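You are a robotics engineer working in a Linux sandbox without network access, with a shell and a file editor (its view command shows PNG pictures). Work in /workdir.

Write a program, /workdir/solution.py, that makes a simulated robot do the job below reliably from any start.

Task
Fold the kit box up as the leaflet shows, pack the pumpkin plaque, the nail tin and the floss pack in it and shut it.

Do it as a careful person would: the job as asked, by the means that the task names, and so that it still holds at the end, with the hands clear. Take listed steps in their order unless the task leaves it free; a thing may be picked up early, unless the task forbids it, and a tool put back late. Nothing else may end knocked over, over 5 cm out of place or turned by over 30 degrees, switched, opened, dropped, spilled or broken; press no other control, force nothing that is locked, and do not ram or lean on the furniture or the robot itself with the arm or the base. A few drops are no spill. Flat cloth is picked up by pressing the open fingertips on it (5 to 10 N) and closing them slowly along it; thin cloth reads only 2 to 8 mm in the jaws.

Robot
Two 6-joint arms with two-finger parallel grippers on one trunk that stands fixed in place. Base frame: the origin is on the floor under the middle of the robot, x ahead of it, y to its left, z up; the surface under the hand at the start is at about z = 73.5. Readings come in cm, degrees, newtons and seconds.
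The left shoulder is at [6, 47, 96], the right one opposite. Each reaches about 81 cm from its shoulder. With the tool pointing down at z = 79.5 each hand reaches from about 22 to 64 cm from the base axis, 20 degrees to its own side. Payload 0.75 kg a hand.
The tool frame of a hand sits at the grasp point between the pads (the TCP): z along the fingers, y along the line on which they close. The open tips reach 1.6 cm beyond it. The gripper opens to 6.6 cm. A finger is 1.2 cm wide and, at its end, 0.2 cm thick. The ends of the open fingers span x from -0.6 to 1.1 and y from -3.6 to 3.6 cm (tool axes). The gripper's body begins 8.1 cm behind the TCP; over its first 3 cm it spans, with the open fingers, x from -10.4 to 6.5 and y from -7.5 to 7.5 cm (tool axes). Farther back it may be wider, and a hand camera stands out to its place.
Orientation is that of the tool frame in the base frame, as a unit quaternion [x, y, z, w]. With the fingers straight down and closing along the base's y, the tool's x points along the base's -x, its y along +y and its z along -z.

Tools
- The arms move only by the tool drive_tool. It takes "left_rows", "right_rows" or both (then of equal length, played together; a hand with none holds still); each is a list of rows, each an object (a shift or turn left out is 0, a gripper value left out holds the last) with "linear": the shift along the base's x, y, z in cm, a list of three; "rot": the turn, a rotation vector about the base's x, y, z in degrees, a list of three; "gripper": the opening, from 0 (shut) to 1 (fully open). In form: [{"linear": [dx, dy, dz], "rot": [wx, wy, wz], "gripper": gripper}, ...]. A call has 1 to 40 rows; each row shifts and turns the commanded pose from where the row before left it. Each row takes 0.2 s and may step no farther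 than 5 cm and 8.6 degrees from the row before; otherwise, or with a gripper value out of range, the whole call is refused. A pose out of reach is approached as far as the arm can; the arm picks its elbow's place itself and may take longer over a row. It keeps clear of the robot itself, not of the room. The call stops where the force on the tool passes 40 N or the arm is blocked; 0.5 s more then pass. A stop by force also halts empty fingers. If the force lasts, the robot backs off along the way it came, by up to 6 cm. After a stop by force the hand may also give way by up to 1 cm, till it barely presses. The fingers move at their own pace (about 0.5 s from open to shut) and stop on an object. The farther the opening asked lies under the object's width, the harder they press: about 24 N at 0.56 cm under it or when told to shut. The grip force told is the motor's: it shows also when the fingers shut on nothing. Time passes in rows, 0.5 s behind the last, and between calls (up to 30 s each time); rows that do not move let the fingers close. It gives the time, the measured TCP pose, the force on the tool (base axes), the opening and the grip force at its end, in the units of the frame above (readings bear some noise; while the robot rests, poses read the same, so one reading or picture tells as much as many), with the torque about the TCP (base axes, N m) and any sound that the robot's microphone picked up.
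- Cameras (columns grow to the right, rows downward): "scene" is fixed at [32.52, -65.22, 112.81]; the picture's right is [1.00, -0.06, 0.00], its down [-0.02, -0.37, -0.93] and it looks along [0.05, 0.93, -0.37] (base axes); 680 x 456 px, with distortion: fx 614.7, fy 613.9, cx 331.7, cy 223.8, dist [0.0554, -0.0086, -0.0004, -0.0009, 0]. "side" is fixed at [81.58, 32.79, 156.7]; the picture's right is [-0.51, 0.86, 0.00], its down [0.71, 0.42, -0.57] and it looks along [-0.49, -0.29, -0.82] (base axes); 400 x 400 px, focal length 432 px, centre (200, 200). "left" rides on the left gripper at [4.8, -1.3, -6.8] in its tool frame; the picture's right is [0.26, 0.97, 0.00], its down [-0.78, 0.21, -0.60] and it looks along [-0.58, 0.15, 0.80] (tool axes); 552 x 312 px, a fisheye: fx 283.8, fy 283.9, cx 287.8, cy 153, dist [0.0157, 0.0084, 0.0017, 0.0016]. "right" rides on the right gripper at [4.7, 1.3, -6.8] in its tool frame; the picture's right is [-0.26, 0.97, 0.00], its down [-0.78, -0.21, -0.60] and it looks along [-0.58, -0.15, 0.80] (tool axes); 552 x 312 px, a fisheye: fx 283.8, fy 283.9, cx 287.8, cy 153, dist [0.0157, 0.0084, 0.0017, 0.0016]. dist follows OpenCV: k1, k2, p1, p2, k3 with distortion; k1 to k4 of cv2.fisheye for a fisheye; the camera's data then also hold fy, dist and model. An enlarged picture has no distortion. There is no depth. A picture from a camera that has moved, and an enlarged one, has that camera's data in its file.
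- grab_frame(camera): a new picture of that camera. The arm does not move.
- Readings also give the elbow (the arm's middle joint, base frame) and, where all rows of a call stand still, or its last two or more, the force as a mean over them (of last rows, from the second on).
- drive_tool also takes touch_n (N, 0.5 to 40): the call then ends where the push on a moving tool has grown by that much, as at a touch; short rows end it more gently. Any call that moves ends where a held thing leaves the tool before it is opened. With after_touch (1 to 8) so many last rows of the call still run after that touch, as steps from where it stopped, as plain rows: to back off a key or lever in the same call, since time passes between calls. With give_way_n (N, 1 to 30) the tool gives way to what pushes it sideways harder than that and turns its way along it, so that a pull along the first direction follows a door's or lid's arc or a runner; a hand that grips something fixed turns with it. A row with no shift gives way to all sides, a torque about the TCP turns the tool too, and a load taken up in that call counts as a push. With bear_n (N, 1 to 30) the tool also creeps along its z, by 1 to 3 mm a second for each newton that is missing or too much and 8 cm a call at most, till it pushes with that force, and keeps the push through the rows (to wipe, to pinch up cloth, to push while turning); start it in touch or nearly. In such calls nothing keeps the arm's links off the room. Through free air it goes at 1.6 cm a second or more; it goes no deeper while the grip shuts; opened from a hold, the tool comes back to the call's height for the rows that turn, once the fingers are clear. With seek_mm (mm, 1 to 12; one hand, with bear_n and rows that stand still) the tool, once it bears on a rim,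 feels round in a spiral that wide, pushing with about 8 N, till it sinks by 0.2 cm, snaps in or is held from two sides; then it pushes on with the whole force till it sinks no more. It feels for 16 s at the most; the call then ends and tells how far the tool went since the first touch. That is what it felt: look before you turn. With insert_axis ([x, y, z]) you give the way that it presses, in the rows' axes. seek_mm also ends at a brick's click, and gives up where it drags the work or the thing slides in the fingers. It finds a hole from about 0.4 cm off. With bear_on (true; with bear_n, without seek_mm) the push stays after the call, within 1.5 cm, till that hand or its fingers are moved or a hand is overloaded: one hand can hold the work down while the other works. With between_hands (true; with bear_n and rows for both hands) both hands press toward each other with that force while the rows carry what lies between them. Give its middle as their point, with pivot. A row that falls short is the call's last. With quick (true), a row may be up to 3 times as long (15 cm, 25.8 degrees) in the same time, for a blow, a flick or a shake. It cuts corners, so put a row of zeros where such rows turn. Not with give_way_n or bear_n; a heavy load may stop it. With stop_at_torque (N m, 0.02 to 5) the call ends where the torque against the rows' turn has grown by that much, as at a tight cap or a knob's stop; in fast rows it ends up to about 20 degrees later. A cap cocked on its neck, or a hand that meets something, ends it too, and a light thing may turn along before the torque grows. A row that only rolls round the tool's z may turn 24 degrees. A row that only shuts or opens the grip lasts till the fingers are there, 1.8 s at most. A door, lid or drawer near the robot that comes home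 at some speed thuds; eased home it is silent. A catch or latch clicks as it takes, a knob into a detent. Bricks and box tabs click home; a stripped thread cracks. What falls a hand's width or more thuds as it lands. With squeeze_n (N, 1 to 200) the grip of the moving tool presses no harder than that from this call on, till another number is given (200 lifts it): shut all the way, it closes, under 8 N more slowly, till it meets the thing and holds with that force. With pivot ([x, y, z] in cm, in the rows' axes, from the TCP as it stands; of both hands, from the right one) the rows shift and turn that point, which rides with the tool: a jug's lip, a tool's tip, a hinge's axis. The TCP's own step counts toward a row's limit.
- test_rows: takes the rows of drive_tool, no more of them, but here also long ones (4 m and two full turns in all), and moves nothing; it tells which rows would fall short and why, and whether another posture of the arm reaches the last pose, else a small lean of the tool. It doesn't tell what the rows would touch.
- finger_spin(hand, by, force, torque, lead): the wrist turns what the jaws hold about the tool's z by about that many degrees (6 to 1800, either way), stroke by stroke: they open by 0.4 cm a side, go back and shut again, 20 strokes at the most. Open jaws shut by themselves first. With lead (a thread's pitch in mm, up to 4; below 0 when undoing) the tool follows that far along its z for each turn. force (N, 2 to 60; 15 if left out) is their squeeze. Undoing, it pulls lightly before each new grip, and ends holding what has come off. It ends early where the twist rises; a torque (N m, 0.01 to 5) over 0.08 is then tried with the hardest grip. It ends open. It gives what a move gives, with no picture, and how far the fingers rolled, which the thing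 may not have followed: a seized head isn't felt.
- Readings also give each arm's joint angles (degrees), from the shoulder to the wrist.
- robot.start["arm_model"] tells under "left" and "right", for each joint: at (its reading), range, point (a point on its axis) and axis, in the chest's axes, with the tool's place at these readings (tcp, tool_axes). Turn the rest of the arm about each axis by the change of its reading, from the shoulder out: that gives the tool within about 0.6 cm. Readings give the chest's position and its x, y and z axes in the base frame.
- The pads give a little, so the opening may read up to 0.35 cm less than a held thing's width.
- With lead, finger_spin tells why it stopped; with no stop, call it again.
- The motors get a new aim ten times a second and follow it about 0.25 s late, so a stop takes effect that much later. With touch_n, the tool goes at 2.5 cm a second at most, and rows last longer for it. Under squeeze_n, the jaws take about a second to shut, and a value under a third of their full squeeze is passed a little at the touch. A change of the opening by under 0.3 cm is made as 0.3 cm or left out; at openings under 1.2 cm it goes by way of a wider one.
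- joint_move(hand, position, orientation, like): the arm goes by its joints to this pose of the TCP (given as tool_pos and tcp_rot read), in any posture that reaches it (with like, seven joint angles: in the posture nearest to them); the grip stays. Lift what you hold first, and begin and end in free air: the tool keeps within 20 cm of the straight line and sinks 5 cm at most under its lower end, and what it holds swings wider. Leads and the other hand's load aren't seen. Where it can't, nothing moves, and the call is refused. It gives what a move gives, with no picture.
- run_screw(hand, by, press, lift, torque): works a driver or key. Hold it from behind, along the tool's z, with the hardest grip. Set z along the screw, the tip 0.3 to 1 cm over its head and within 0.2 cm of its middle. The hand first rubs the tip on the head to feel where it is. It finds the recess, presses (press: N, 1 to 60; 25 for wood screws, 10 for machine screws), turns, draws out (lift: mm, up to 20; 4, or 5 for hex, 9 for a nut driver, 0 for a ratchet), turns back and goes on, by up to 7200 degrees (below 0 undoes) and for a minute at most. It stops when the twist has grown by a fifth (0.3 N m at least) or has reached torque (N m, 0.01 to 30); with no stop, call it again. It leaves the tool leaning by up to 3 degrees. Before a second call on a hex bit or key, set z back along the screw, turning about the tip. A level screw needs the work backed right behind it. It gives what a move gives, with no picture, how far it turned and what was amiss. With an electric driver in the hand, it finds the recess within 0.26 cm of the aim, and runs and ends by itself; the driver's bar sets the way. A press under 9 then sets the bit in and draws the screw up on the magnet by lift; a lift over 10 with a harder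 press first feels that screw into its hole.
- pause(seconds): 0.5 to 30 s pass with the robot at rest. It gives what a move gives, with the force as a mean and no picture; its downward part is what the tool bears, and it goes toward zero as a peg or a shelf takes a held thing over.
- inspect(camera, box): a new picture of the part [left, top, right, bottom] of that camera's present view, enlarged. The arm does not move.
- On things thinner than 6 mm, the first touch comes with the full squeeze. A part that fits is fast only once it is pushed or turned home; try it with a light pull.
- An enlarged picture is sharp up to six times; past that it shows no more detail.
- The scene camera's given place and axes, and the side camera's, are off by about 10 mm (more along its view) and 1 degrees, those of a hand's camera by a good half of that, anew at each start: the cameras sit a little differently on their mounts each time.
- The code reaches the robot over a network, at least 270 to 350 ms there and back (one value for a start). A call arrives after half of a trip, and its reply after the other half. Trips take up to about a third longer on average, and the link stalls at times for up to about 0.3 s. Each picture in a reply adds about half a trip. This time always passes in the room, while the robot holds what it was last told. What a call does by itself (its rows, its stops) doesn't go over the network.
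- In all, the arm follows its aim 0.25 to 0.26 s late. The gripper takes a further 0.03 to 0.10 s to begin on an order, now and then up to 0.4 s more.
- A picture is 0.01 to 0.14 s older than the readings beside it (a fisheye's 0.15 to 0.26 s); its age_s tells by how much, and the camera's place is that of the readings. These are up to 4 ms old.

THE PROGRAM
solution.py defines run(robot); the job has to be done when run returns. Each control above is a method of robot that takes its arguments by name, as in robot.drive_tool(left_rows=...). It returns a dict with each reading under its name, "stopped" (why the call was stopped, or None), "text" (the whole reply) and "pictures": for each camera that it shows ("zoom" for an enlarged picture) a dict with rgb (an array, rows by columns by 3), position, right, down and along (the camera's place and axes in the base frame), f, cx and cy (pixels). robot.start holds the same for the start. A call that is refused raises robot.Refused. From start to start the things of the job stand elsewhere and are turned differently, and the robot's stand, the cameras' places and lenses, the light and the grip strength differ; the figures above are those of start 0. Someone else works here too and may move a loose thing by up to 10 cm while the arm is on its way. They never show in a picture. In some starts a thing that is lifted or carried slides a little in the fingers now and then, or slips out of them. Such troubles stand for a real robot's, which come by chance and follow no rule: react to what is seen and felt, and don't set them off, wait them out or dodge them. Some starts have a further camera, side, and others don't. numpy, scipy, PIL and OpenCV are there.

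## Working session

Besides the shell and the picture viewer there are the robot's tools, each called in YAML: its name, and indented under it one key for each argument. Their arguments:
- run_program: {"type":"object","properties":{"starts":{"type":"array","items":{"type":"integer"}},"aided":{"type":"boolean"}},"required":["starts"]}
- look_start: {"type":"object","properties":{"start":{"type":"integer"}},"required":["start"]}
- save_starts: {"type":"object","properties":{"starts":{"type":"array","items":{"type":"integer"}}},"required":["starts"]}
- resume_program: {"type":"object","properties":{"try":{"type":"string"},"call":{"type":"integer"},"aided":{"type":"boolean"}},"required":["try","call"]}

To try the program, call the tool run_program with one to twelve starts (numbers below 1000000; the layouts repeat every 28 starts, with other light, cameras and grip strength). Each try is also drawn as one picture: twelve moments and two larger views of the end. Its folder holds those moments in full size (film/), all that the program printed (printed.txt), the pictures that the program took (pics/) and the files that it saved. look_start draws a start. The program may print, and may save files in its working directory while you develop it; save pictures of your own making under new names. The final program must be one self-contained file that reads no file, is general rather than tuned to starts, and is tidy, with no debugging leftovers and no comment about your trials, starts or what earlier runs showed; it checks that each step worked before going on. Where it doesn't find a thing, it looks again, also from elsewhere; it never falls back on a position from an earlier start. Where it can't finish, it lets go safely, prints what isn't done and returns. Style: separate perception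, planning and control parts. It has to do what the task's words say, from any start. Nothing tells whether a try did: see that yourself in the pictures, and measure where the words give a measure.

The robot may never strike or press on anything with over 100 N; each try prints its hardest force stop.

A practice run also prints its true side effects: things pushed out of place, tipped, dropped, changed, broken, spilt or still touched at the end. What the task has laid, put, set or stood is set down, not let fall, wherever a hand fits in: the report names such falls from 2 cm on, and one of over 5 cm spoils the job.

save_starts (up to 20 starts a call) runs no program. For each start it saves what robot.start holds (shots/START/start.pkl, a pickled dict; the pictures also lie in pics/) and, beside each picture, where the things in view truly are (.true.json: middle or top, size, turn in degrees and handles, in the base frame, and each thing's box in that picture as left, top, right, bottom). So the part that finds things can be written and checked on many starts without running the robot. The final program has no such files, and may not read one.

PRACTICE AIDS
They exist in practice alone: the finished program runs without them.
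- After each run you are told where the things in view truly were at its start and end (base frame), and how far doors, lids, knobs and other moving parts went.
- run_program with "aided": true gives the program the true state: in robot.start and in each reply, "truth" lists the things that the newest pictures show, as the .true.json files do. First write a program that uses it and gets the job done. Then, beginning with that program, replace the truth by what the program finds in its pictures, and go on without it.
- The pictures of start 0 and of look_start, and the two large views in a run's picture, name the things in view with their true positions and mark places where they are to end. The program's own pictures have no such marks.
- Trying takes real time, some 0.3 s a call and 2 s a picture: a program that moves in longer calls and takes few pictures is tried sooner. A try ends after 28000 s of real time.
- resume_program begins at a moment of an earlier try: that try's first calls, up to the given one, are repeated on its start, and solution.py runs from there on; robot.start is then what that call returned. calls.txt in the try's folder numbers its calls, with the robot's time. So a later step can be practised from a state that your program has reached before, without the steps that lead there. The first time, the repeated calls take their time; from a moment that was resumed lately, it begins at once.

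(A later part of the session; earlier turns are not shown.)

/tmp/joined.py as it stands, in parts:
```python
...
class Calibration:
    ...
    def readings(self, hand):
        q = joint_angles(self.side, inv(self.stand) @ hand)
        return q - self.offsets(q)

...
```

run_program:
  starts: [34,46,52,41,43,29,30,32,33,35,37,38]
  aided: true

```text
start 34: the program ran to its end; ended at 2821 s after 1060 calls; force stops 5, the hardest at 52 N; side effects: none; picture: runs/093_start34/film.png
truly, at the start (base frame, cm): kit box middle [34.5, 17.0, 73.6], turned 38.0 degrees; pumpkin plaque middle [57.9, 3.8, 74.3], turned 91.0 degrees; kit box inside top [34.4, 17.1, 73.8], turned 38.0 degrees; nail tin middle [43.9, -14.5, 74.3], turned 2.0 degrees; floss pack middle [48.7, -4.0, 74.3], turned 42.0 degrees; kit box right side middle [42.6, 23.3, 73.6], turned to -0.0 degrees (shut 90.0, open 0.0); kit box back wall middle [28.1, 25.1, 73.6], turned to -0.0 degrees (shut 90.0, open 0.0); kit box right back ear middle [36.3, 31.4, 73.6], turned to 0.0 degrees (shut 90.0, open 0.0); kit box front wall middle [40.9, 8.8, 73.6], turned to -0.0 degrees (shut 90.0, open 0.0); kit box left side middle [26.4, 10.6, 73.6], turned to -0.0 degrees (shut 90.0, open 0.0); kit box right front ear middle [48.9, 15.3, 73.6], turned to -0.0 degrees (shut 90.0, open 0.0); kit box left back ear middle [20.1, 18.7, 73.6], turned to 0.0 degrees (shut 90.0, open 0.0); kit box lid middle [22.1, 32.8, 73.6], turned to 0.0 degrees (shut 90.0, open 0.0); kit box wall top middle [42.7, 6.5, 73.6], turned to -0.0 degrees (shut 90.0, open 0.0); kit box right lid wing middle [29.1, 38.8, 73.6], turned to 0.0 degrees (shut 90.0, open 0.0); kit box left front ear middle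 [32.7, 2.5, 73.6], turned to -0.0 degrees (shut 90.0, open 0.0)
truly, at the end (base frame, cm): kit box middle [31.3, 13.8, 73.6], turned 4.0 degrees; pumpkin plaque middle [30.9, 16.8, 74.6], turned 95.0 degrees; kit box inside top [31.3, 14.0, 73.8], turned 4.0 degrees; nail tin middle [29.1, 10.8, 74.6], turned 96.0 degrees; floss pack middle [34.1, 11.3, 74.6], turned 94.0 degrees; kit box back wall middle [30.8, 21.6, 76.3], turned to 87.8 degrees (shut 90.0, open 0.0); kit box left back ear middle [26.1, 20.7, 76.3], turned to 91.0 degrees (shut 90.0, open 0.0); kit box right back ear middle [35.6, 21.4, 76.3], turned to 91.0 degrees (shut 90.0, open 0.0); kit box lid middle [31.3, 14.5, 78.8], turned to 93.1 degrees (shut 90.0, open 0.0); leaflet middle [58.3, 40.0, 86.8], turned -59.0 degrees; kit box left lid wing middle [24.3, 13.7, 76.8], turned to 96.2 degrees (shut 90.0, open 0.0); kit box left side middle [23.7, 13.3, 76.3], turned to 89.5 degrees (shut 90.0, open 0.0); kit box right lid wing middle [38.4, 14.7, 76.8], turned to 93.8 degrees (shut 90.0, open 0.0); kit box right side middle [39.0, 14.3, 76.3], turned to 89.5 degrees (shut 90.0, open 0.0); kit box wall top middle [31.8, 6.5, 79.0], turned to 89.3 degrees (shut 90.0, open 0.0); kit box lid flap middle [31.8, 7.3, 76.5], turned to 86.6 degrees (shut 90.0, open 0.0)
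truly, parts that move: kit box right side turns from 90 (shut) to 0 (open) degrees: -0 at the start, -0 to 141.2 on the way, 89.5 at the end; kit box back wall turns from 90 (shut) to 0 (open) degrees: -0 at the start, -1.6 to 90.7 on the way, 87.8 at the end; kit box right back ear turns from 90 (shut) to 0 (open) degrees: 0 at the start, -9.4 to 172 on the way, 91 at the end; kit box front wall turns from 90 (shut) to 0 (open) degrees: -0 at the start, -0.4 to 90.9 on the way, 89.5 at the end; kit box left side turns from 90 (shut) to 0 (open) degrees: -0 at the start, -0 to 142.2 on the way, 89.5 at the end; kit box right front ear turns from 90 (shut) to 0 (open) degrees: -0 at the start, -9.3 to 161.4 on the way, 89.6 at the end; kit box left back ear turns from 90 (shut) to 0 (open) degrees: 0 at the start, -11.7 to 172 on the way, 91 at the end; kit box lid turns from 90 (shut) to 0 (open) degrees: 0 at the start, -0.5 to 93.1 on the way, 93.1 at the end

start 46: the program ran to its end; ended at 2608 s after 974 calls; force stops 0; side effects: none; picture: runs/093_start46/film.png
truly, at the start (base frame, cm): kit box middle [39.5, 17.7, 73.6], turned -3.0 degrees; pumpkin plaque middle [60.4, -5.0, 74.3], turned -115.0 degrees; kit box inside top [39.5, 17.8, 73.8], turned -3.0 degrees; nail tin middle [23.8, -5.1, 74.3], turned -13.0 degrees; floss pack middle [40.2, -11.1, 74.3], turned 79.0 degrees; string pin middle [34.8, -18.6, 75.9], turned -90.0 degrees; string pin middle [30.8, -18.6, 75.9], turned -90.0 degrees; string pin middle [38.8, -18.6, 75.9], turned -90.0 degrees; string pin middle [26.8, -18.6, 75.9], turned -90.0 degrees; string pin middle [42.8, -18.6, 75.9], turned -90.0 degrees; string pin middle [34.8, -23.4, 75.9], turned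 -90.0 degrees; string pin middle [30.8, -23.4, 75.9], turned -90.0 degrees; string pin middle [38.8, -23.4, 75.9], turned -90.0 degrees; pin holder middle [34.8, -21.0, 74.5], turned -90.0 degrees; kit box left side middle [29.1, 18.2, 73.6], turned to -0.0 degrees (shut 90.0, open 0.0); string pin middle [26.8, -23.4, 75.9], turned -90.0 degrees
truly, at the end (base frame, cm): kit box middle [39.6, 15.4, 73.6], turned 2.0 degrees; pumpkin plaque middle [39.5, 18.8, 74.6], turned 89.0 degrees; kit box inside top [39.6, 15.6, 73.8], turned 2.0 degrees; nail tin middle [36.9, 12.4, 74.6], turned -90.0 degrees; floss pack middle [42.2, 12.9, 74.6], turned 92.0 degrees; string-art panel middle [36.8, -39.0, 74.9], turned -90.0 degrees; stem cutout middle [30.5, -56.4, 74.1], turned -20.0 degrees; string pin middle [26.8, -23.4, 75.9], turned -90.0 degrees; string pin middle [30.8, -23.4, 75.9], turned -90.0 degrees; string pin middle [34.8, -23.4, 75.9], turned -90.0 degrees; kit box left back ear middle [34.6, 22.7, 76.3], turned to 89.5 degrees (shut 90.0, open 0.0); string pin middle [38.8, -23.4, 75.9], turned -90.0 degrees; kit box back wall middle [39.4, 23.2, 76.3], turned to 87.6 degrees (shut 90.0, open 0.0); leaf cutout middle [40.8, -57.0, 74.1], turned 70.0 degrees; string pin middle [42.8, -23.4, 75.9], turned -90.0 degrees; string pin middle [26.8, -18.6, 75.9], turned -90.0 degrees
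truly, parts that move: kit box left side turns from 90 (shut) to 0 (open) degrees: -0 at the start, -0 to 145.3 on the way, 89.8 at the end; kit box left front ear turns from 90 (shut) to 0 (open) degrees: -0 at the start, -18.3 to 167.3 on the way, 89.6 at the end; kit box front wall turns from 90 (shut) to 0 (open) degrees: -0 at the start, -0.1 to 91.1 on the way, 89.5 at the end; kit box wall top turns from 90 (shut) to 0 (open) degrees: -0 at the start, -0.1 to 93.3 on the way, 91.9 at the end; kit box left back ear turns from 90 (shut) to 0 (open) degrees: 0 at the start, -18.5 to 172 on the way, 89.5 at the end; kit box inner wall turns from 90 (shut) to 0 (open) degrees: -0 at the start, -0.3 to 117.5 on the way, 87.3 at the end; kit box back wall turns from 90 (shut) to 0 (open) degrees: -0 at the start, -1.6 to 90.6 on the way, 87.6 at the end; kit box right side turns from 90 (shut) to 0 (open) degrees: -0 at the start, -0 to 144.4 on the way, 89.6 at the end

start 52: the program ran to its end; ended at 2669 s after 946 calls; force stops 2, the hardest at 40 N; side effects: none; picture: runs/093_start52/film.png
truly, at the start (base frame, cm): kit box middle [29.8, 25.3, 73.6], turned -17.0 degrees; pumpkin plaque middle [49.3, 1.9, 74.3], turned 44.0 degrees; kit box inside top [29.8, 25.4, 73.8], turned -17.0 degrees; nail tin middle [27.5, -3.2, 74.3], turned -4.0 degrees; floss pack middle [38.8, -0.3, 74.3], turned 10.0 degrees; string pin middle [26.8, -8.6, 75.9], turned -90.0 degrees; string pin middle [30.8, -8.6, 75.9], turned -90.0 degrees; string pin middle [34.8, -8.6, 75.9], turned -90.0 degrees; string pin middle [26.8, -13.4, 75.9], turned -90.0 degrees; string pin middle [30.8, -13.4, 75.9], turned -90.0 degrees; string pin middle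 [38.8, -8.6, 75.9], turned -90.0 degrees; string pin middle [34.8, -13.4, 75.9], turned -90.0 degrees; pin holder middle [34.8, -11.0, 74.5], turned -90.0 degrees; string pin middle [38.8, -13.4, 75.9], turned -90.0 degrees; string pin middle [42.8, -8.6, 75.9], turned -90.0 degrees; kit box inner wall middle [25.0, 9.7, 73.6], turned to -0.0 degrees (shut 90.0, open 0.0)
truly, at the end (base frame, cm): kit box middle [40.7, 15.6, 73.6], turned 1.0 degrees; kit box inside top [40.7, 15.8, 73.8], turned 1.0 degrees; nail tin middle [38.4, 13.0, 74.6], turned 92.0 degrees; floss pack middle [43.4, 12.7, 74.6], turned -88.0 degrees; stem cutout middle [30.5, -46.4, 74.1], turned -20.0 degrees; leaf cutout middle [40.8, -47.0, 74.1], turned 70.0 degrees; string-art panel middle [36.8, -29.0, 74.9], turned -90.0 degrees; kit box left back ear middle [35.8, 22.9, 76.3], turned to 89.5 degrees (shut 90.0, open 0.0); kit box back wall middle [40.5, 23.4, 76.3], turned to 87.7 degrees (shut 90.0, open 0.0); kit box right back ear middle [45.3, 23.0, 76.3], turned to 89.5 degrees (shut 90.0, open 0.0); kit box left lid wing middle [33.6, 15.9, 76.9], turned to 95.0 degrees (shut 90.0, open 0.0); kit box lid middle [40.6, 16.3, 78.9], turned to 92.7 degrees (shut 90.0, open 0.0); kit box left side middle [33.0, 15.4, 76.3], turned to 89.4 degrees (shut 90.0, open 0.0); string pin middle [27.0, -13.8, 75.9], turned -89.0 degrees; string pin middle [31.0, -13.7, 75.9], turned -89.0 degrees; string pin middle [35.0, -13.6, 75.9], turned -89.0 degrees
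truly, parts that move: kit box inner wall turns from 90 (shut) to 0 (open) degrees: -0 at the start, -0.5 to 117.4 on the way, 90.1 at the end; kit box right back ear turns from 90 (shut) to 0 (open) degrees: 0 at the start, -15.8 to 172 on the way, 89.5 at the end; kit box back wall turns from 90 (shut) to 0 (open) degrees: -0 at the start, -1.6 to 90.7 on the way, 87.7 at the end; kit box right side turns from 90 (shut) to 0 (open) degrees: -0 at the start, -0 to 144.6 on the way, 89.4 at the end; kit box right lid wing turns from 90 (shut) to 0 (open) degrees: 0 at the start, 0 to 172 on the way, 95.7 at the end; kit box lid turns from 90 (shut) to 0 (open) degrees: 0 at the start, -0.6 to 92.7 on the way, 92.7 at the end; kit box left back ear turns from 90 (shut) to 0 (open) degrees: 0 at the start, -21 to 172 on the way, 89.5 at the end; kit box right front ear turns from 90 (shut) to 0 (open) degrees: -0 at the start, -15.6 to 164.3 on the way, 89.6 at the end

start 41: the program ran to its end; ended at 3065 s after 1103 calls; force stops 0; side effects: none; picture: runs/093_start41/film.png
truly, at the start (base frame, cm): kit box middle [32.6, 22.6, 73.6], turned 54.0 degrees; pumpkin plaque middle [59.3, 14.0, 74.3], turned 17.0 degrees; kit box inside top [32.5, 22.7, 73.8], turned 54.0 degrees; nail tin middle [31.5, -1.8, 74.3], turned 175.0 degrees; floss pack middle [48.1, 2.2, 74.3], turned 32.0 degrees; leaflet middle [45.9, 47.5, 86.8], turned -29.0 degrees; kit box right side middle [38.8, 30.9, 73.6], turned to -0.0 degrees (shut 90.0, open 0.0); kit box right back ear middle [30.5, 36.9, 73.6], turned to 0.0 degrees (shut 90.0, open 0.0); kit box right front ear middle [47.0, 24.8, 73.6], turned to -0.0 degrees (shut 90.0, open 0.0); kit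 box back wall middle [24.3, 28.7, 73.6], turned to -0.0 degrees (shut 90.0, open 0.0); kit box right lid wing middle [21.6, 42.1, 73.6], turned to 0.0 degrees (shut 90.0, open 0.0); string pin middle [46.2, -8.3, 75.9], turned -45.0 degrees; kit box front wall middle [40.9, 16.4, 73.6], turned to -0.0 degrees (shut 90.0, open 0.0); kit box left front ear middle [34.8, 8.2, 73.6], turned to -0.0 degrees (shut 90.0, open 0.0); string pin middle [49.1, -5.5, 75.9], turned -45.0 degrees; string pin middle [49.6, -11.7, 75.9], turned -45.0 degrees
truly, at the end (base frame, cm): kit box middle [36.2, 1.3, 73.6], turned -3.0 degrees; pumpkin plaque middle [35.9, 4.7, 74.6], turned 84.0 degrees; kit box inside top [36.2, 1.5, 73.8], turned -3.0 degrees; nail tin middle [33.0, -1.4, 74.6], turned -92.0 degrees; floss pack middle [38.4, -1.1, 74.6], turned 87.0 degrees; leaflet middle [46.1, 48.0, 86.8], turned -28.0 degrees; kit box left back ear middle [31.9, 8.9, 76.3], turned to 90.0 degrees (shut 90.0, open 0.0); kit box back wall middle [36.6, 9.1, 76.3], turned to 87.8 degrees (shut 90.0, open 0.0); kit box wall top middle [35.7, -6.0, 79.0], turned to 89.7 degrees (shut 90.0, open 0.0)
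truly, parts that move: kit box right side turns from 90 (shut) to 0 (open) degrees: -0 at the start, -0 to 143.9 on the way, 89.6 at the end; kit box right back ear turns from 90 (shut) to 0 (open) degrees: 0 at the start, -14.7 to 172 on the way, 90.1 at the end; kit box right front ear turns from 90 (shut) to 0 (open) degrees: -0 at the start, -14.6 to 161.4 on the way, 89.6 at the end; kit box back wall turns from 90 (shut) to 0 (open) degrees: -0 at the start, -1.6 to 90.7 on the way, 87.8 at the end; kit box right lid wing turns from 90 (shut) to 0 (open) degrees: 0 at the start, 0 to 171.1 on the way, 95.3 at the end; kit box front wall turns from 90 (shut) to 0 (open) degrees: -0 at the start, -0.1 to 90.5 on the way, 89.5 at the end; kit box left front ear turns from 90 (shut) to 0 (open) degrees: -0 at the start, -14 to 167 on the way, 89.6 at the end; kit box wall top turns from 90 (shut) to 0 (open) degrees: -0 at the start, -0 to 91.2 on the way, 89.7 at the end

start 43: the program ran to its end; ended at 2604 s after 980 calls; force stops 0; side effects: none; picture: runs/093_start43/film.png
truly, at the start (base frame, cm): kit box middle [33.2, 15.0, 73.6], turned 72.0 degrees; pumpkin plaque middle [59.0, 6.9, 74.3], turned 4.0 degrees; kit box inside top [33.0, 15.1, 73.8], turned 72.0 degrees; nail tin middle [40.1, -11.1, 74.3], turned 42.0 degrees; floss pack middle [52.3, -4.9, 74.3], turned -84.0 degrees; leaflet middle [58.0, 38.2, 86.8], turned -35.0 degrees; kit box right front ear middle [46.1, 21.7, 73.6], turned to -0.0 degrees (shut 90.0, open 0.0); kit box right side middle [36.4, 24.8, 73.6], turned to -0.0 degrees (shut 90.0, open 0.0); kit box front wall middle [43.0, 11.8, 73.6], turned to -0.0 degrees (shut 90.0, open 0.0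); kit box wall top middle [45.9, 10.9, 73.6], turned to -0.0 degrees (shut 90.0, open 0.0); kit box inner wall middle [48.7, 10.0, 73.6], turned to -0.0 degrees (shut 90.0, open 0.0); kit box right back ear middle [26.6, 28.0, 73.6], turned to 0.0 degrees (shut 90.0, open 0.0); kit box left side middle [30.0, 5.2, 73.6], turned to -0.0 degrees (shut 90.0, open 0.0); kit box back wall middle [23.4, 18.2, 73.6], turned to -0.0 degrees (shut 90.0, open 0.0); kit box left front ear middle [39.8, 2.0, 73.6], turned to -0.0 degrees (shut 90.0, open 0.0); kit box left back ear middle [20.3, 8.3, 73.6], turned to 0.0 degrees (shut 90.0, open 0.0)
truly, at the end (base frame, cm): kit box middle [34.4, 6.5, 73.6], turned 0.0 degrees; pumpkin plaque middle [34.4, 10.2, 74.6], turned 95.0 degrees; kit box inside top [34.4, 6.7, 73.8], turned 0.0 degrees; nail tin middle [31.8, 3.9, 74.6], turned -92.0 degrees; floss pack middle [37.1, 4.0, 74.6], turned 90.0 degrees; leaflet middle [58.0, 38.2, 86.8], turned -35.0 degrees; kit box left back ear middle [29.7, 13.9, 76.3], turned to 89.6 degrees (shut 90.0, open 0.0); kit box back wall middle [34.5, 14.3, 76.3], turned to 87.8 degrees (shut 90.0, open 0.0); kit box right back ear middle [39.2, 13.9, 76.3], turned to 89.6 degrees (shut 90.0, open 0.0); kit box lid middle [34.4, 7.2, 78.7], turned to 94.3 degrees (shut 90.0, open 0.0); kit box left lid wing middle [27.4, 7.0, 76.7], turned to 95.9 degrees (shut 90.0, open 0.0)
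truly, parts that move: kit box right front ear turns from 90 (shut) to 0 (open) degrees: -0 at the start, -20.3 to 164.8 on the way, 89.6 at the end; kit box right side turns from 90 (shut) to 0 (open) degrees: -0 at the start, -0 to 146.1 on the way, 89.6 at the end; kit box front wall turns from 90 (shut) to 0 (open) degrees: -0 at the start, -0.6 to 91.7 on the way, 89.5 at the end; kit box wall top turns from 90 (shut) to 0 (open) degrees: -0 at the start, -0.1 to 92.2 on the way, 91 at the end; kit box inner wall turns from 90 (shut) to 0 (open) degrees: -0 at the start, -0.3 to 124.7 on the way, 88.2 at the end; kit box right back ear turns from 90 (shut) to 0 (open) degrees: 0 at the start, -20.5 to 172 on the way, 89.6 at the end; kit box left side turns from 90 (shut) to 0 (open) degrees: -0 at the start, -0 to 146.2 on the way, 89.6 at the end; kit box back wall turns from 90 (shut) to 0 (open) degrees: -0 at the start, -1.6 to 90.6 on the way, 87.8 at the end

start 29: the program ran to its end; ended at 2549 s after 919 calls; force stops 0; side effects: none; picture: runs/093_start29/film.png
truly, at the start (base frame, cm): kit box middle [30.8, 17.7, 73.6], turned 11.0 degrees; pumpkin plaque middle [50.3, 3.4, 74.3], turned -3.0 degrees; kit box inside top [30.7, 17.9, 73.8], turned 11.0 degrees; nail tin middle [23.9, -12.2, 74.3], turned -166.0 degrees; floss pack middle [35.8, -10.9, 74.3], turned 28.0 degrees; string pin middle [26.8, -18.6, 75.9], turned -90.0 degrees; string pin middle [30.8, -18.6, 75.9], turned -90.0 degrees; string pin middle [34.8, -18.6, 75.9], turned -90.0 degrees; string pin middle [38.8, -18.6, 75.9], turned -90.0 degrees; kit box inner wall middle [33.9, 1.8, 73.6], turned to -0.0 degrees (shut 90.0, open 0.0); string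 pin middle [26.8, -23.4, 75.9], turned -90.0 degrees; string pin middle [30.8, -23.4, 75.9], turned -90.0 degrees; string pin middle [34.8, -23.4, 75.9], turned -90.0 degrees; pin holder middle [34.8, -21.0, 74.5], turned -90.0 degrees; kit box wall top middle [33.3, 4.7, 73.6], turned to -0.0 degrees (shut 90.0, open 0.0); kit box left front ear middle [22.6, 5.7, 73.6], turned to -0.0 degrees (shut 90.0, open 0.0)
truly, at the end (base frame, cm): kit box middle [40.8, 8.2, 73.6], turned -5.0 degrees; pumpkin plaque middle [41.1, 11.6, 74.6], turned 88.0 degrees; kit box inside top [40.9, 8.3, 73.8], turned -5.0 degrees; nail tin middle [38.0, 5.8, 74.6], turned -95.0 degrees; floss pack middle [43.4, 4.9, 74.6], turned 84.0 degrees; string-art panel middle [36.8, -39.0, 74.9], turned -90.0 degrees; string pin middle [26.8, -23.4, 75.9], turned -90.0 degrees; stem cutout middle [30.5, -56.4, 74.1], turned -20.0 degrees; string pin middle [30.8, -23.4, 75.9], turned -90.0 degrees; string pin middle [34.8, -23.4, 75.9], turned -90.0 degrees; string pin middle [38.8, -23.4, 75.9], turned -90.0 degrees; leaf cutout middle [40.8, -57.0, 74.1], turned 70.0 degrees; string pin middle [26.8, -18.6, 75.9], turned -90.0 degrees; string pin middle [30.8, -18.6, 75.9], turned -90.0 degrees; string pin middle [42.8, -23.4, 75.9], turned -90.0 degrees; string pin middle [34.8, -18.6, 75.9], turned -90.0 degrees
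truly, parts that move: kit box inner wall turns from 90 (shut) to 0 (open) degrees: -0 at the start, -0.3 to 116.5 on the way, 90.7 at the end; kit box wall top turns from 90 (shut) to 0 (open) degrees: -0 at the start, -0.2 to 89.7 on the way, 88.5 at the end; kit box left front ear turns from 90 (shut) to 0 (open) degrees: -0 at the start, -14.5 to 162.8 on the way, 89.6 at the end; kit box right side turns from 90 (shut) to 0 (open) degrees: -0 at the start, -0 to 144.2 on the way, 89.6 at the end; kit box right back ear turns from 90 (shut) to 0 (open) degrees: 0 at the start, -15.7 to 172 on the way, 89.9 at the end; kit box back wall turns from 90 (shut) to 0 (open) degrees: -0 at the start, -1.6 to 90.6 on the way, 87.8 at the end; kit box right front ear turns from 90 (shut) to 0 (open) degrees: -0 at the start, -15.5 to 166.2 on the way, 89.6 at the end; kit box right lid wing turns from 90 (shut) to 0 (open) degrees: 0 at the start, 0 to 172 on the way, 97.8 at the end

start 30: the program ran to its end; ended at 3030 s after 1068 calls; force stops 2, the hardest at 40 N; side effects: none; picture: runs/093_start30/film.png
truly, at the start (base frame, cm): kit box middle [27.4, 20.8, 73.6], turned -24.0 degrees; pumpkin plaque middle [52.1, -2.0, 74.3], turned 14.0 degrees; kit box inside top [27.5, 20.9, 73.8], turned -24.0 degrees; nail tin middle [28.7, -1.3, 74.3], turned 21.0 degrees; floss pack middle [42.6, 1.7, 74.3], turned -144.0 degrees; string pin middle [30.8, -13.6, 75.9], turned -90.0 degrees; string pin middle [26.8, -13.6, 75.9], turned -90.0 degrees; string pin middle [34.8, -13.6, 75.9], turned -90.0 degrees; kit box lid middle [35.5, 39.2, 73.6], turned to 0.0 degrees (shut 90.0, open 0.0); kit box back wall middle [31.5, 30.2, 73.6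], turned to -0.0 degrees (shut 90.0, open 0.0); kit box right lid wing middle [44.1, 35.8, 73.6], turned to 0.0 degrees (shut 90.0, open 0.0); string pin middle [38.8, -13.6, 75.9], turned -90.0 degrees; string pin middle [30.8, -18.4, 75.9], turned -90.0 degrees; string pin middle [26.8, -18.4, 75.9], turned -90.0 degrees; kit box right back ear middle [40.9, 26.0, 73.6], turned to 0.0 degrees (shut 90.0, open 0.0); string pin middle [34.8, -18.4, 75.9], turned -90.0 degrees
truly, at the end (base frame, cm): kit box middle [32.6, 21.9, 73.6], turned 3.0 degrees; pumpkin plaque middle [32.4, 25.5, 74.6], turned 93.0 degrees; kit box inside top [32.6, 22.1, 73.8], turned 3.0 degrees; nail tin middle [30.2, 19.1, 74.6], turned -87.0 degrees; floss pack middle [35.3, 19.4, 74.6], turned -87.0 degrees; kit box left back ear middle [27.6, 29.0, 76.3], turned to 89.5 degrees (shut 90.0, open 0.0); kit box back wall middle [32.3, 29.7, 76.3], turned to 87.7 degrees (shut 90.0, open 0.0); stem cutout middle [30.5, -51.4, 74.1], turned -20.0 degrees; kit box right back ear middle [37.0, 29.5, 76.3], turned to 89.6 degrees (shut 90.0, open 0.0); string-art panel middle [36.8, -34.0, 74.9], turned -90.0 degrees; kit box lid middle [32.6, 22.6, 78.8], turned to 93.7 degrees (shut 90.0, open 0.0); kit box left lid wing middle [25.7, 22.0, 76.8], turned to 97.8 degrees (shut 90.0, open 0.0); leaf cutout middle [40.8, -52.0, 74.1], turned 70.0 degrees; kit box left side middle [25.0, 21.5, 76.3], turned to 89.7 degrees (shut 90.0, open 0.0); kit box right lid wing middle [39.7, 22.7, 76.7], turned to 93.6 degrees (shut 90.0, open 0.0); string pin middle [26.8, -18.5, 75.9], turned -90.0 degrees
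truly, parts that move: kit box lid turns from 90 (shut) to 0 (open) degrees: 0 at the start, -2.1 to 94 on the way, 93.7 at the end; kit box back wall turns from 90 (shut) to 0 (open) degrees: -0 at the start, -1.5 to 90.6 on the way, 87.7 at the end; kit box right lid wing turns from 90 (shut) to 0 (open) degrees: 0 at the start, 0 to 170.9 on the way, 93.6 at the end; kit box right back ear turns from 90 (shut) to 0 (open) degrees: 0 at the start, -21.3 to 172 on the way, 89.6 at the end; kit box left lid wing turns from 90 (shut) to 0 (open) degrees: 0 at the start, 0 to 171.8 on the way, 97.8 at the end; kit box lid flap turns from 90 (shut) to 0 (open) degrees: 0 at the start, 0 to 130.7 on the way, 86.1 at the end; kit box left back ear turns from 90 (shut) to 0 (open) degrees: 0 at the start, -21.5 to 172 on the way, 89.5 at the end; kit box right front ear turns from 90 (shut) to 0 (open) degrees: -0 at the start, -21.1 to 162.8 on the way, 89.6 at the end

start 32: the program ran to its end; ended at 2418 s after 879 calls; force stops 0; side effects: none; picture: runs/093_start32/film.png
truly, at the start (base frame, cm): kit box middle [28.3, 3.7, 73.6], turned 16.0 degrees; pumpkin plaque middle [55.2, -21.3, 74.3], turned 132.0 degrees; kit box inside top [28.2, 3.9, 73.8], turned 16.0 degrees; nail tin middle [33.0, -22.8, 74.3], turned 9.0 degrees; floss pack middle [42.0, -19.2, 74.3], turned -109.0 degrees; string pin middle [34.8, -28.6, 75.9], turned -90.0 degrees; string pin middle [30.8, -28.6, 75.9], turned -90.0 degrees; string pin middle [38.8, -28.6, 75.9], turned -90.0 degrees; string pin middle [26.8, -28.6, 75.9], turned -90.0 degrees; string pin middle [34.8, -33.4, 75.9], turned -90.0 degrees; string pin middle [30.8, -33.4, 75.9],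 turned -90.0 degrees; string pin middle [42.8, -28.6, 75.9], turned -90.0 degrees; string pin middle [38.8, -33.4, 75.9], turned -90.0 degrees; string pin middle [26.8, -33.4, 75.9], turned -90.0 degrees; string pin middle [42.8, -33.4, 75.9], turned -90.0 degrees; pin holder middle [34.8, -31.0, 74.5], turned -90.0 degrees
truly, at the end (base frame, cm): kit box middle [35.7, 3.8, 73.6], turned -7.0 degrees; pumpkin plaque middle [36.4, 7.0, 74.6], turned -97.0 degrees; kit box inside top [35.8, 4.0, 73.8], turned -7.0 degrees; nail tin middle [32.8, 1.2, 74.6], turned -99.0 degrees; floss pack middle [37.8, 0.7, 74.6], turned 82.0 degrees; string pin middle [26.8, -33.4, 75.9], turned -90.0 degrees; string pin middle [30.8, -33.4, 75.9], turned -90.0 degrees; string pin middle [34.8, -33.4, 75.9], turned -90.0 degrees; string pin middle [26.8, -28.6, 75.9], turned -90.0 degrees; string pin middle [30.8, -28.6, 75.9], turned -90.0 degrees; string pin middle [38.8, -33.4, 75.9], turned -90.0 degrees; string pin middle [34.8, -28.6, 75.9], turned -90.0 degrees; string-art panel middle [36.8, -49.0, 74.9], turned -90.0 degrees; pin holder middle [34.8, -31.0, 74.5], turned -90.0 degrees; string pin middle [42.8, -33.4, 75.9], turned -90.0 degrees; string pin middle [38.8, -28.6, 75.9], turned -90.0 degrees
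truly, parts that move: kit box right side turns from 90 (shut) to 0 (open) degrees: -0 at the start, -0 to 142.8 on the way, 89.4 at the end; kit box back wall turns from 90 (shut) to 0 (open) degrees: -0 at the start, -1.2 to 90.6 on the way, 87.5 at the end; kit box right back ear turns from 90 (shut) to 0 (open) degrees: 0 at the start, -12.7 to 172 on the way, 89.4 at the end; kit box right lid wing turns from 90 (shut) to 0 (open) degrees: 0 at the start, 0 to 171.2 on the way, 95.7 at the end; kit box lid flap turns from 90 (shut) to 0 (open) degrees: 0 at the start, 0 to 120.2 on the way, 87.3 at the end; kit box right front ear turns from 90 (shut) to 0 (open) degrees: -0 at the start, -12.5 to 163.5 on the way, 89.6 at the end; kit box left side turns from 90 (shut) to 0 (open) degrees: -0 at the start, -0 to 144.3 on the way, 89.4 at the end; kit box front wall turns from 90 (shut) to 0 (open) degrees: -0 at the start, -0.6 to 91 on the way, 89.5 at the end

start 33: the program ran to its end; ended at 2662 s after 966 calls; force stops 2, the hardest at 43 N; side effects: none; picture: runs/093_start33/film.png
truly, at the start (base frame, cm): kit box middle [30.7, 20.7, 73.6], turned 9.0 degrees; pumpkin plaque middle [48.0, -3.7, 74.3], turned -13.0 degrees; kit box inside top [30.7, 20.9, 73.8], turned 9.0 degrees; nail tin middle [47.2, 3.8, 74.3], turned -174.0 degrees; floss pack middle [37.7, -5.2, 74.3], turned 27.0 degrees; string pin middle [34.8, -13.6, 75.9], turned -90.0 degrees; string pin middle [38.8, -13.6, 75.9], turned -90.0 degrees; string pin middle [30.8, -13.6, 75.9], turned -90.0 degrees; string pin middle [42.8, -13.6, 75.9], turned -90.0 degrees; string pin middle [26.8, -13.6, 75.9], turned -90.0 degrees; string pin middle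 [34.8, -18.4, 75.9], turned -90.0 degrees; string pin middle [38.8, -18.4, 75.9], turned -90.0 degrees; string pin middle [30.8, -18.4, 75.9], turned -90.0 degrees; pin holder middle [34.8, -16.0, 74.5], turned -90.0 degrees; kit box inner wall middle [33.2, 4.7, 73.6], turned to -0.0 degrees (shut 90.0, open 0.0); string pin middle [42.8, -18.4, 75.9], turned -90.0 degrees
truly, at the end (base frame, cm): kit box middle [37.6, 18.7, 73.6], turned 2.0 degrees; pumpkin plaque middle [37.4, 22.2, 74.6], turned 93.0 degrees; kit box inside top [37.6, 18.9, 73.8], turned 2.0 degrees; nail tin middle [34.9, 16.5, 74.6], turned -88.0 degrees; floss pack middle [39.9, 16.2, 74.6], turned -89.0 degrees; stem cutout middle [30.5, -51.4, 74.1], turned -20.0 degrees; string-art panel middle [36.8, -34.0, 74.9], turned -90.0 degrees; kit box left back ear middle [32.6, 26.0, 76.3], turned to 89.5 degrees (shut 90.0, open 0.0); kit box back wall middle [37.4, 26.5, 76.3], turned to 87.7 degrees (shut 90.0, open 0.0); leaf cutout middle [40.8, -52.0, 74.1], turned 70.0 degrees; kit box right back ear middle [42.1, 26.2, 76.3], turned to 89.5 degrees (shut 90.0, open 0.0); kit box lid middle [37.5, 19.5, 78.7], turned to 93.9 degrees (shut 90.0, open 0.0); kit box left lid wing middle [30.5, 19.0, 76.7], turned to 94.3 degrees (shut 90.0, open 0.0); string pin middle [26.8, -18.4, 75.9], turned -90.0 degrees; string pin middle [30.8, -18.4, 75.9], turned -90.0 degrees; kit box left side middle [29.9, 18.5, 76.3], turned to 89.6 degrees (shut 90.0, open 0.0)
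truly, parts that move: kit box inner wall turns from 90 (shut) to 0 (open) degrees: -0 at the start, -0.5 to 132.4 on the way, 96.3 at the end; kit box back wall turns from 90 (shut) to 0 (open) degrees: -0 at the start, -1.7 to 90.6 on the way, 87.7 at the end; kit box right back ear turns from 90 (shut) to 0 (open) degrees: 0 at the start, -17.3 to 172 on the way, 89.5 at the end; kit box right side turns from 90 (shut) to 0 (open) degrees: -0 at the start, -0 to 145 on the way, 90.3 at the end; kit box lid turns from 90 (shut) to 0 (open) degrees: 0 at the start, -0.6 to 93.9 on the way, 93.9 at the end; kit box right lid wing turns from 90 (shut) to 0 (open) degrees: 0 at the start, 0 to 168.5 on the way, 90.2 at the end; kit box left back ear turns from 90 (shut) to 0 (open) degrees: 0 at the start, -23.4 to 172 on the way, 89.5 at the end; kit box left side turns from 90 (shut) to 0 (open) degrees: -0 at the start, -0 to 147.6 on the way, 89.6 at the end

start 35: the program ran to its end; ended at 2741 s after 980 calls; force stops 0; side effects: none; picture: runs/093_start35/film.png
truly, at the start (base frame, cm): kit box middle [31.6, 16.3, 73.6], turned 26.0 degrees; pumpkin plaque middle [50.2, -5.7, 74.3], turned 164.0 degrees; kit box inside top [31.5, 16.4, 73.8], turned 26.0 degrees; nail tin middle [30.3, -8.4, 74.3], turned -36.0 degrees; floss pack middle [40.2, -9.8, 74.3], turned 86.0 degrees; kit box right side middle [40.8, 20.9, 73.6], turned to -0.0 degrees (shut 90.0, open 0.0); kit box right back ear middle [36.2, 30.1, 73.6], turned to 0.0 degrees (shut 90.0, open 0.0); kit box back wall middle [27.0, 25.5, 73.6], turned to -0.0 degrees (shut 90.0, open 0.0); kit box right front ear middle [45.3, 11.7, 73.6], turned to -0.0 degrees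 (shut 90.0, open 0.0); string pin middle [30.8, -18.6, 75.9], turned -90.0 degrees; string pin middle [34.8, -18.6, 75.9], turned -90.0 degrees; string pin middle [26.8, -18.6, 75.9], turned -90.0 degrees; kit box right lid wing middle [30.7, 38.7, 73.6], turned to 0.0 degrees (shut 90.0, open 0.0); string pin middle [38.8, -18.6, 75.9], turned -90.0 degrees; string pin middle [30.8, -23.4, 75.9], turned -90.0 degrees; string pin middle [34.8, -23.4, 75.9], turned -90.0 degrees
truly, at the end (base frame, cm): kit box middle [45.0, 10.3, 73.6], turned -3.0 degrees; pumpkin plaque middle [45.2, 13.8, 74.6], turned 92.0 degrees; kit box inside top [45.0, 10.5, 73.8], turned -3.0 degrees; nail tin middle [42.0, 7.6, 74.6], turned -92.0 degrees; string-art panel middle [36.8, -39.0, 74.9], turned -90.0 degrees; stem cutout middle [30.5, -56.4, 74.1], turned -20.0 degrees; string pin middle [26.8, -23.4, 75.9], turned -90.0 degrees; string pin middle [30.8, -23.4, 75.9], turned -90.0 degrees; string pin middle [34.8, -23.4, 75.9], turned -90.0 degrees; string pin middle [38.8, -23.4, 75.9], turned -90.0 degrees; leaf cutout middle [40.8, -57.0, 74.1], turned 70.0 degrees; string pin middle [26.8, -18.6, 75.9], turned -90.0 degrees; string pin middle [30.8, -18.6, 75.9], turned -90.0 degrees; string pin middle [42.8, -23.4, 75.9], turned -90.0 degrees; string pin middle [34.8, -18.6, 75.9], turned -90.0 degrees; pin holder middle [34.8, -21.0, 74.5], turned -90.0 degrees
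truly, parts that move: kit box right side turns from 90 (shut) to 0 (open) degrees: -0 at the start, -0 to 144.4 on the way, 89.5 at the end; kit box right back ear turns from 90 (shut) to 0 (open) degrees: 0 at the start, -15.7 to 172 on the way, 89.5 at the end; kit box back wall turns from 90 (shut) to 0 (open) degrees: -0 at the start, -1.6 to 90.6 on the way, 87.7 at the end; kit box right front ear turns from 90 (shut) to 0 (open) degrees: -0 at the start, -15.5 to 161.5 on the way, 89.6 at the end; kit box right lid wing turns from 90 (shut) to 0 (open) degrees: 0 at the start, 0 to 172 on the way, 95.4 at the end; kit box front wall turns from 90 (shut) to 0 (open) degrees: -0 at the start, -0.2 to 90.6 on the way, 89.5 at the end; kit box lid turns from 90 (shut) to 0 (open) degrees: -0 at the start, -0.5 to 92.8 on the way, 92.8 at the end; kit box wall top turns from 90 (shut) to 0 (open) degrees: -0 at the start, -0.1 to 92.2 on the way, 90.9 at the end

start 37: the program ran to its end; ended at 2750 s after 996 calls; force stops 3, the hardest at 43 N; side effects: none; picture: runs/093_start37/film.png
truly, at the start (base frame, cm): kit box middle [32.7, 17.2, 73.6], turned 0.0 degrees; pumpkin plaque middle [51.6, -5.5, 74.3], turned -79.0 degrees; kit box inside top [32.7, 17.3, 73.8], turned 0.0 degrees; nail tin middle [31.3, -7.8, 74.3], turned -10.0 degrees; floss pack middle [41.0, -7.3, 74.3], turned -4.0 degrees; string pin middle [35.8, -13.6, 75.9], turned -90.0 degrees; string pin middle [31.8, -13.6, 75.9], turned -90.0 degrees; string pin middle [39.8, -13.6, 75.9], turned -90.0 degrees; kit box right back ear middle [42.9, 27.5, 73.6], turned to 0.0 degrees (shut 90.0, open 0.0); string pin middle [35.8, -18.4, 75.9], turned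 -90.0 degrees; string pin middle [31.8, -18.4, 75.9], turned -90.0 degrees; kit box right side middle [43.0, 17.2, 73.6], turned to -0.0 degrees (shut 90.0, open 0.0); kit box back wall middle [32.6, 27.5, 73.6], turned to -0.0 degrees (shut 90.0, open 0.0); string pin middle [39.8, -18.4, 75.9], turned -90.0 degrees; string pin middle [43.8, -13.6, 75.9], turned -90.0 degrees; string pin middle [43.8, -18.4, 75.9], turned -90.0 degrees
truly, at the end (base frame, cm): kit box middle [41.2, 15.1, 73.6], turned 0.0 degrees; pumpkin plaque middle [41.0, 18.4, 74.6], turned 90.0 degrees; kit box inside top [41.2, 15.3, 73.8], turned 0.0 degrees; nail tin middle [38.6, 12.1, 74.6], turned -85.0 degrees; floss pack middle [43.7, 12.3, 74.6], turned 89.0 degrees; stem cutout middle [35.5, -51.4, 74.1], turned -20.0 degrees; string-art panel middle [41.8, -34.0, 74.9], turned -90.0 degrees; kit box left back ear middle [36.5, 22.4, 76.3], turned to 89.5 degrees (shut 90.0, open 0.0); leaf cutout middle [45.8, -52.0, 74.1], turned 70.0 degrees; string pin middle [31.8, -18.4, 75.9], turned -90.0 degrees; kit box back wall middle [41.2, 22.9, 76.3], turned to 87.7 degrees (shut 90.0, open 0.0); string pin middle [35.8, -18.4, 75.9], turned -90.0 degrees; string pin middle [39.8, -18.4, 75.9], turned -90.0 degrees; kit box right back ear middle [46.0, 22.4, 76.3], turned to 89.5 degrees (shut 90.0, open 0.0); kit box left lid wing middle [34.3, 15.5, 76.7], turned to 97.2 degrees (shut 90.0, open 0.0); kit box lid middle [41.2, 15.8, 78.8], turned to 93.8 degrees (shut 90.0, open 0.0)
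truly, parts that move: kit box right back ear turns from 90 (shut) to 0 (open) degrees: 0 at the start, -17.8 to 172 on the way, 89.5 at the end; kit box right side turns from 90 (shut) to 0 (open) degrees: -0 at the start, -0 to 145.1 on the way, 89.8 at the end; kit box back wall turns from 90 (shut) to 0 (open) degrees: -0 at the start, -1.6 to 90.6 on the way, 87.7 at the end; kit box right lid wing turns from 90 (shut) to 0 (open) degrees: 0 at the start, 0 to 170.8 on the way, 94.9 at the end; kit box lid turns from 90 (shut) to 0 (open) degrees: 0 at the start, -2.1 to 93.9 on the way, 93.8 at the end; kit box right front ear turns from 90 (shut) to 0 (open) degrees: -0 at the start, -17.7 to 162.7 on the way, 89.6 at the end; kit box left back ear turns from 90 (shut) to 0 (open) degrees: 0 at the start, -18.2 to 172 on the way, 89.5 at the end; kit box front wall turns from 90 (shut) to 0 (open) degrees: -0 at the start, -1.3 to 90.6 on the way, 89.5 at the end

start 38: the program ran to its end; ended at 2356 s after 876 calls; force stops 0; side effects: none; picture: runs/093_start38/film.png
truly, at the start (base frame, cm): kit box middle [32.1, 24.4, 73.6], turned 9.0 degrees; pumpkin plaque middle [46.7, -0.9, 74.3], turned 80.0 degrees; kit box inside top [32.1, 24.6, 73.8], turned 9.0 degrees; nail tin middle [21.8, -2.1, 74.3], turned 7.0 degrees; floss pack middle [31.1, -0.2, 74.3], turned -157.0 degrees; kit box right back ear middle [40.8, 36.1, 73.6], turned to 0.0 degrees (shut 90.0, open 0.0); kit box right lid wing middle [38.2, 46.0, 73.6], turned to 0.0 degrees (shut 90.0, open 0.0); kit box back wall middle [30.6, 34.6, 73.6], turned to -0.0 degrees (shut 90.0, open 0.0); kit box right side middle [42.3, 26.0, 73.6], turned to -0.0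 degrees (shut 90.0, open 0.0); kit box lid middle [29.1, 44.3, 73.6], turned to 0.0 degrees (shut 90.0, open 0.0); string pin middle [26.8, -8.6, 75.9], turned -90.0 degrees; string pin middle [30.8, -8.6, 75.9], turned -90.0 degrees; string pin middle [34.8, -8.6, 75.9], turned -90.0 degrees; string pin middle [26.8, -13.4, 75.9], turned -90.0 degrees; string pin middle [30.8, -13.4, 75.9], turned -90.0 degrees; string pin middle [34.8, -13.4, 75.9], turned -90.0 degrees
truly, at the end (base frame, cm): kit box middle [38.8, 14.6, 73.6], turned 1.0 degrees; pumpkin plaque middle [38.7, 17.7, 74.6], turned 91.0 degrees; kit box inside top [38.8, 14.8, 73.8], turned 1.0 degrees; nail tin middle [36.3, 11.9, 74.6], turned 92.0 degrees; floss pack middle [41.7, 12.1, 74.6], turned -87.0 degrees; stem cutout middle [30.5, -46.4, 74.1], turned -20.0 degrees; leaf cutout middle [40.8, -47.0, 74.1], turned 70.0 degrees; kit box left back ear middle [34.0, 21.9, 76.3], turned to 90.0 degrees (shut 90.0, open 0.0); string-art panel middle [36.8, -29.0, 74.9], turned -90.0 degrees; kit box back wall middle [38.8, 22.4, 76.3], turned to 87.7 degrees (shut 90.0, open 0.0); kit box right back ear middle [43.5, 22.0, 76.3], turned to 90.2 degrees (shut 90.0, open 0.0); kit box lid middle [38.8, 15.3, 78.9], turned to 93.0 degrees (shut 90.0, open 0.0); kit box left lid wing middle [31.8, 15.0, 76.8], turned to 94.9 degrees (shut 90.0, open 0.0); kit box left side middle [31.2, 14.6, 76.3], turned to 89.5 degrees (shut 90.0, open 0.0); string pin middle [26.8, -13.4, 75.9], turned -90.0 degrees; string pin middle [30.8, -13.4, 75.9], turned -90.0 degrees
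truly, parts that move: kit box right back ear turns from 90 (shut) to 0 (open) degrees: 0 at the start, -17.9 to 172 on the way, 90.2 at the end; kit box right lid wing turns from 90 (shut) to 0 (open) degrees: 0 at the start, 0 to 171.2 on the way, 90.7 at the end; kit box back wall turns from 90 (shut) to 0 (open) degrees: -0 at the start, -1.7 to 90.6 on the way, 87.7 at the end; kit box right side turns from 90 (shut) to 0 (open) degrees: -0 at the start, -0 to 145 on the way, 89.5 at the end; kit box lid turns from 90 (shut) to 0 (open) degrees: 0 at the start, -0.6 to 93.1 on the way, 93 at the end; kit box left back ear turns from 90 (shut) to 0 (open) degrees: 0 at the start, -16.6 to 172 on the way, 90 at the end; kit box lid flap turns from 90 (shut) to 0 (open) degrees: 0 at the start, 0 to 135.2 on the way, 86.8 at the end; kit box right front ear turns from 90 (shut) to 0 (open) degrees: -0 at the start, -17.7 to 161.2 on the way, 89.6 at the end
```

```bash
cd /workdir; cat > tools/sum.sh <<'E'
for d in runs/$1_*; do echo "== $d"; grep -E 'WITHDRAW|FAIL|DONE|FORCED|plaque \[' $d/log.txt | grep -v -E " find " | sed -E 's/Trouble\(.//; s/a move fell short: //; s/\(the readings.*//; s/; the commanded.*//; s/the force on the tool //' | cut -c1-130 | head -14; done
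E
sh tools/sum.sh 093; grep -h -A4 FORCED runs/093_*/log.txt | grep -E "be=" | cut -c1-90
```

```text
== runs/093_start29
918 DONE 2114s
== runs/093_start30
132 WITHDRAW stopped in row 2 (left hand): passed its limit at 40 N 
235 WITHDRAW stopped in row 2 (left hand): passed its limit at 40 N 
1067 DONE 2588s
== runs/093_start32
810 FORCED EARS
822 plaque [0.2 3.2 -88.0]
832 plaque [0.3 3.3 -90.0]
878 DONE 1992s
== runs/093_start33
716 WITHDRAW stopped in row 9 (left hand): passed its limit at 43 N 
727 WITHDRAW stopped in row 7 (left hand): passed its limit at 42 N 
817 WITHDRAW the item was not grasped')
965 DONE 2176s
== runs/093_start34
90 WITHDRAW stopped in row 4 (left hand): passed its limit at 40 N 
119 WITHDRAW stopped in row 4 (left hand): passed its limit at 40 N 
586 WITHDRAW stopped in row 3 (left hand): passed its limit at 52 N 
668 WITHDRAW stopped in row 5 (left hand): passed its limit at 47 N 
741 WITHDRAW stopped in row 7 (left hand): passed its limit at 40 N 
986 FORCED EARS
996 plaque [-0.1 3.2 92.0]
1006 plaque [-0.3 3.2 91.0]
1059 DONE 2325s
== runs/093_start35
813 WITHDRAW the item slipped out')
826 WITHDRAW stopped in row 6 (left hand): changed by as much as was asked
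979 DONE 2170s
== runs/093_start37
88 WITHDRAW stopped in row 7 (left hand): passed its limit at 40 N 
161 WITHDRAW stopped in row 3 (left hand): passed its limit at 40 N 
749 WITHDRAW the item was not grasped')
818 WITHDRAW the item slipped out')
931 WITHDRAW stopped in row 37 (left hand): passed its limit at 43 N 
938 WITHDRAW stopped in row 8 (right hand): the arm was blocked (hand on the other arm)
995 DONE 2222s
== runs/093_start38
875 DONE 1944s
== runs/093_start41
450 WITHDRAW the item was not grasped')
908 WITHDRAW row 23 (row 23: joint 2 at its end (1 is at the shoulder); short by 0.3 cm and 0.0 degrees)')
1020 FORCED EARS
1030 plaque [-0.2 3.3 92.0]
1040 plaque [-0.4 3.4 87.0]
1102 DONE 2534s
== runs/093_start43
979 DONE 2166s
== runs/093_start46
780 WITHDRAW the item was not grasped')
796 WITHDRAW stopped in row 10 (left hand): the held thing left the tool
878 WITHDRAW stopped in row 7 (left hand): the held thing left the tool
973 DONE 2122s
== runs/093_start52
362 WITHDRAW stopped in row 9 (left hand): passed its limit at 40 N 
393 WITHDRAW stopped in row 2 (left hand): passed its limit at 40 N 
872 FORCED EARS
882 plaque [-0.2 3.3 92.0]
892 plaque [-0.5 3.2 89.0]
945 DONE 2229s
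822 press20 m6.6 lbe=96/94 ^163 e [0.0 0.0 -0.1] 0.77/249/4 0.81/600/11
832 press20 m4.7 rbe=100/98 ^150 e [0.1 0.0 -0.2] 0.88/330/7
996 press20 m5.3 lbe=99/98 ^171 e [0.0 0.1 -0.2] 0.91/374/13
1006 press20 m0.7 rbe=100/100 ^172 e [0.1 -0.0 0.3] 0.89/324/12
1030 press20 m4.5 lbe=98/98 ^172 e [0.0 0.1 0.9] 0.93/372/12 OFF to90/84
1040 press20 m2.7 rbe=98/98 ^169 e [0.1 -0.0 0.0] 0.89/357/12 OFF to90/84
882 press20 m5.8 lbe=99/98 ^172 e [-0.0 -0.1 0.1] 0.86/367/8
892 press20 m1.0 rbe=100/98 ^168 e [0.0 -0.1 0.3] 0.90/307/9
```

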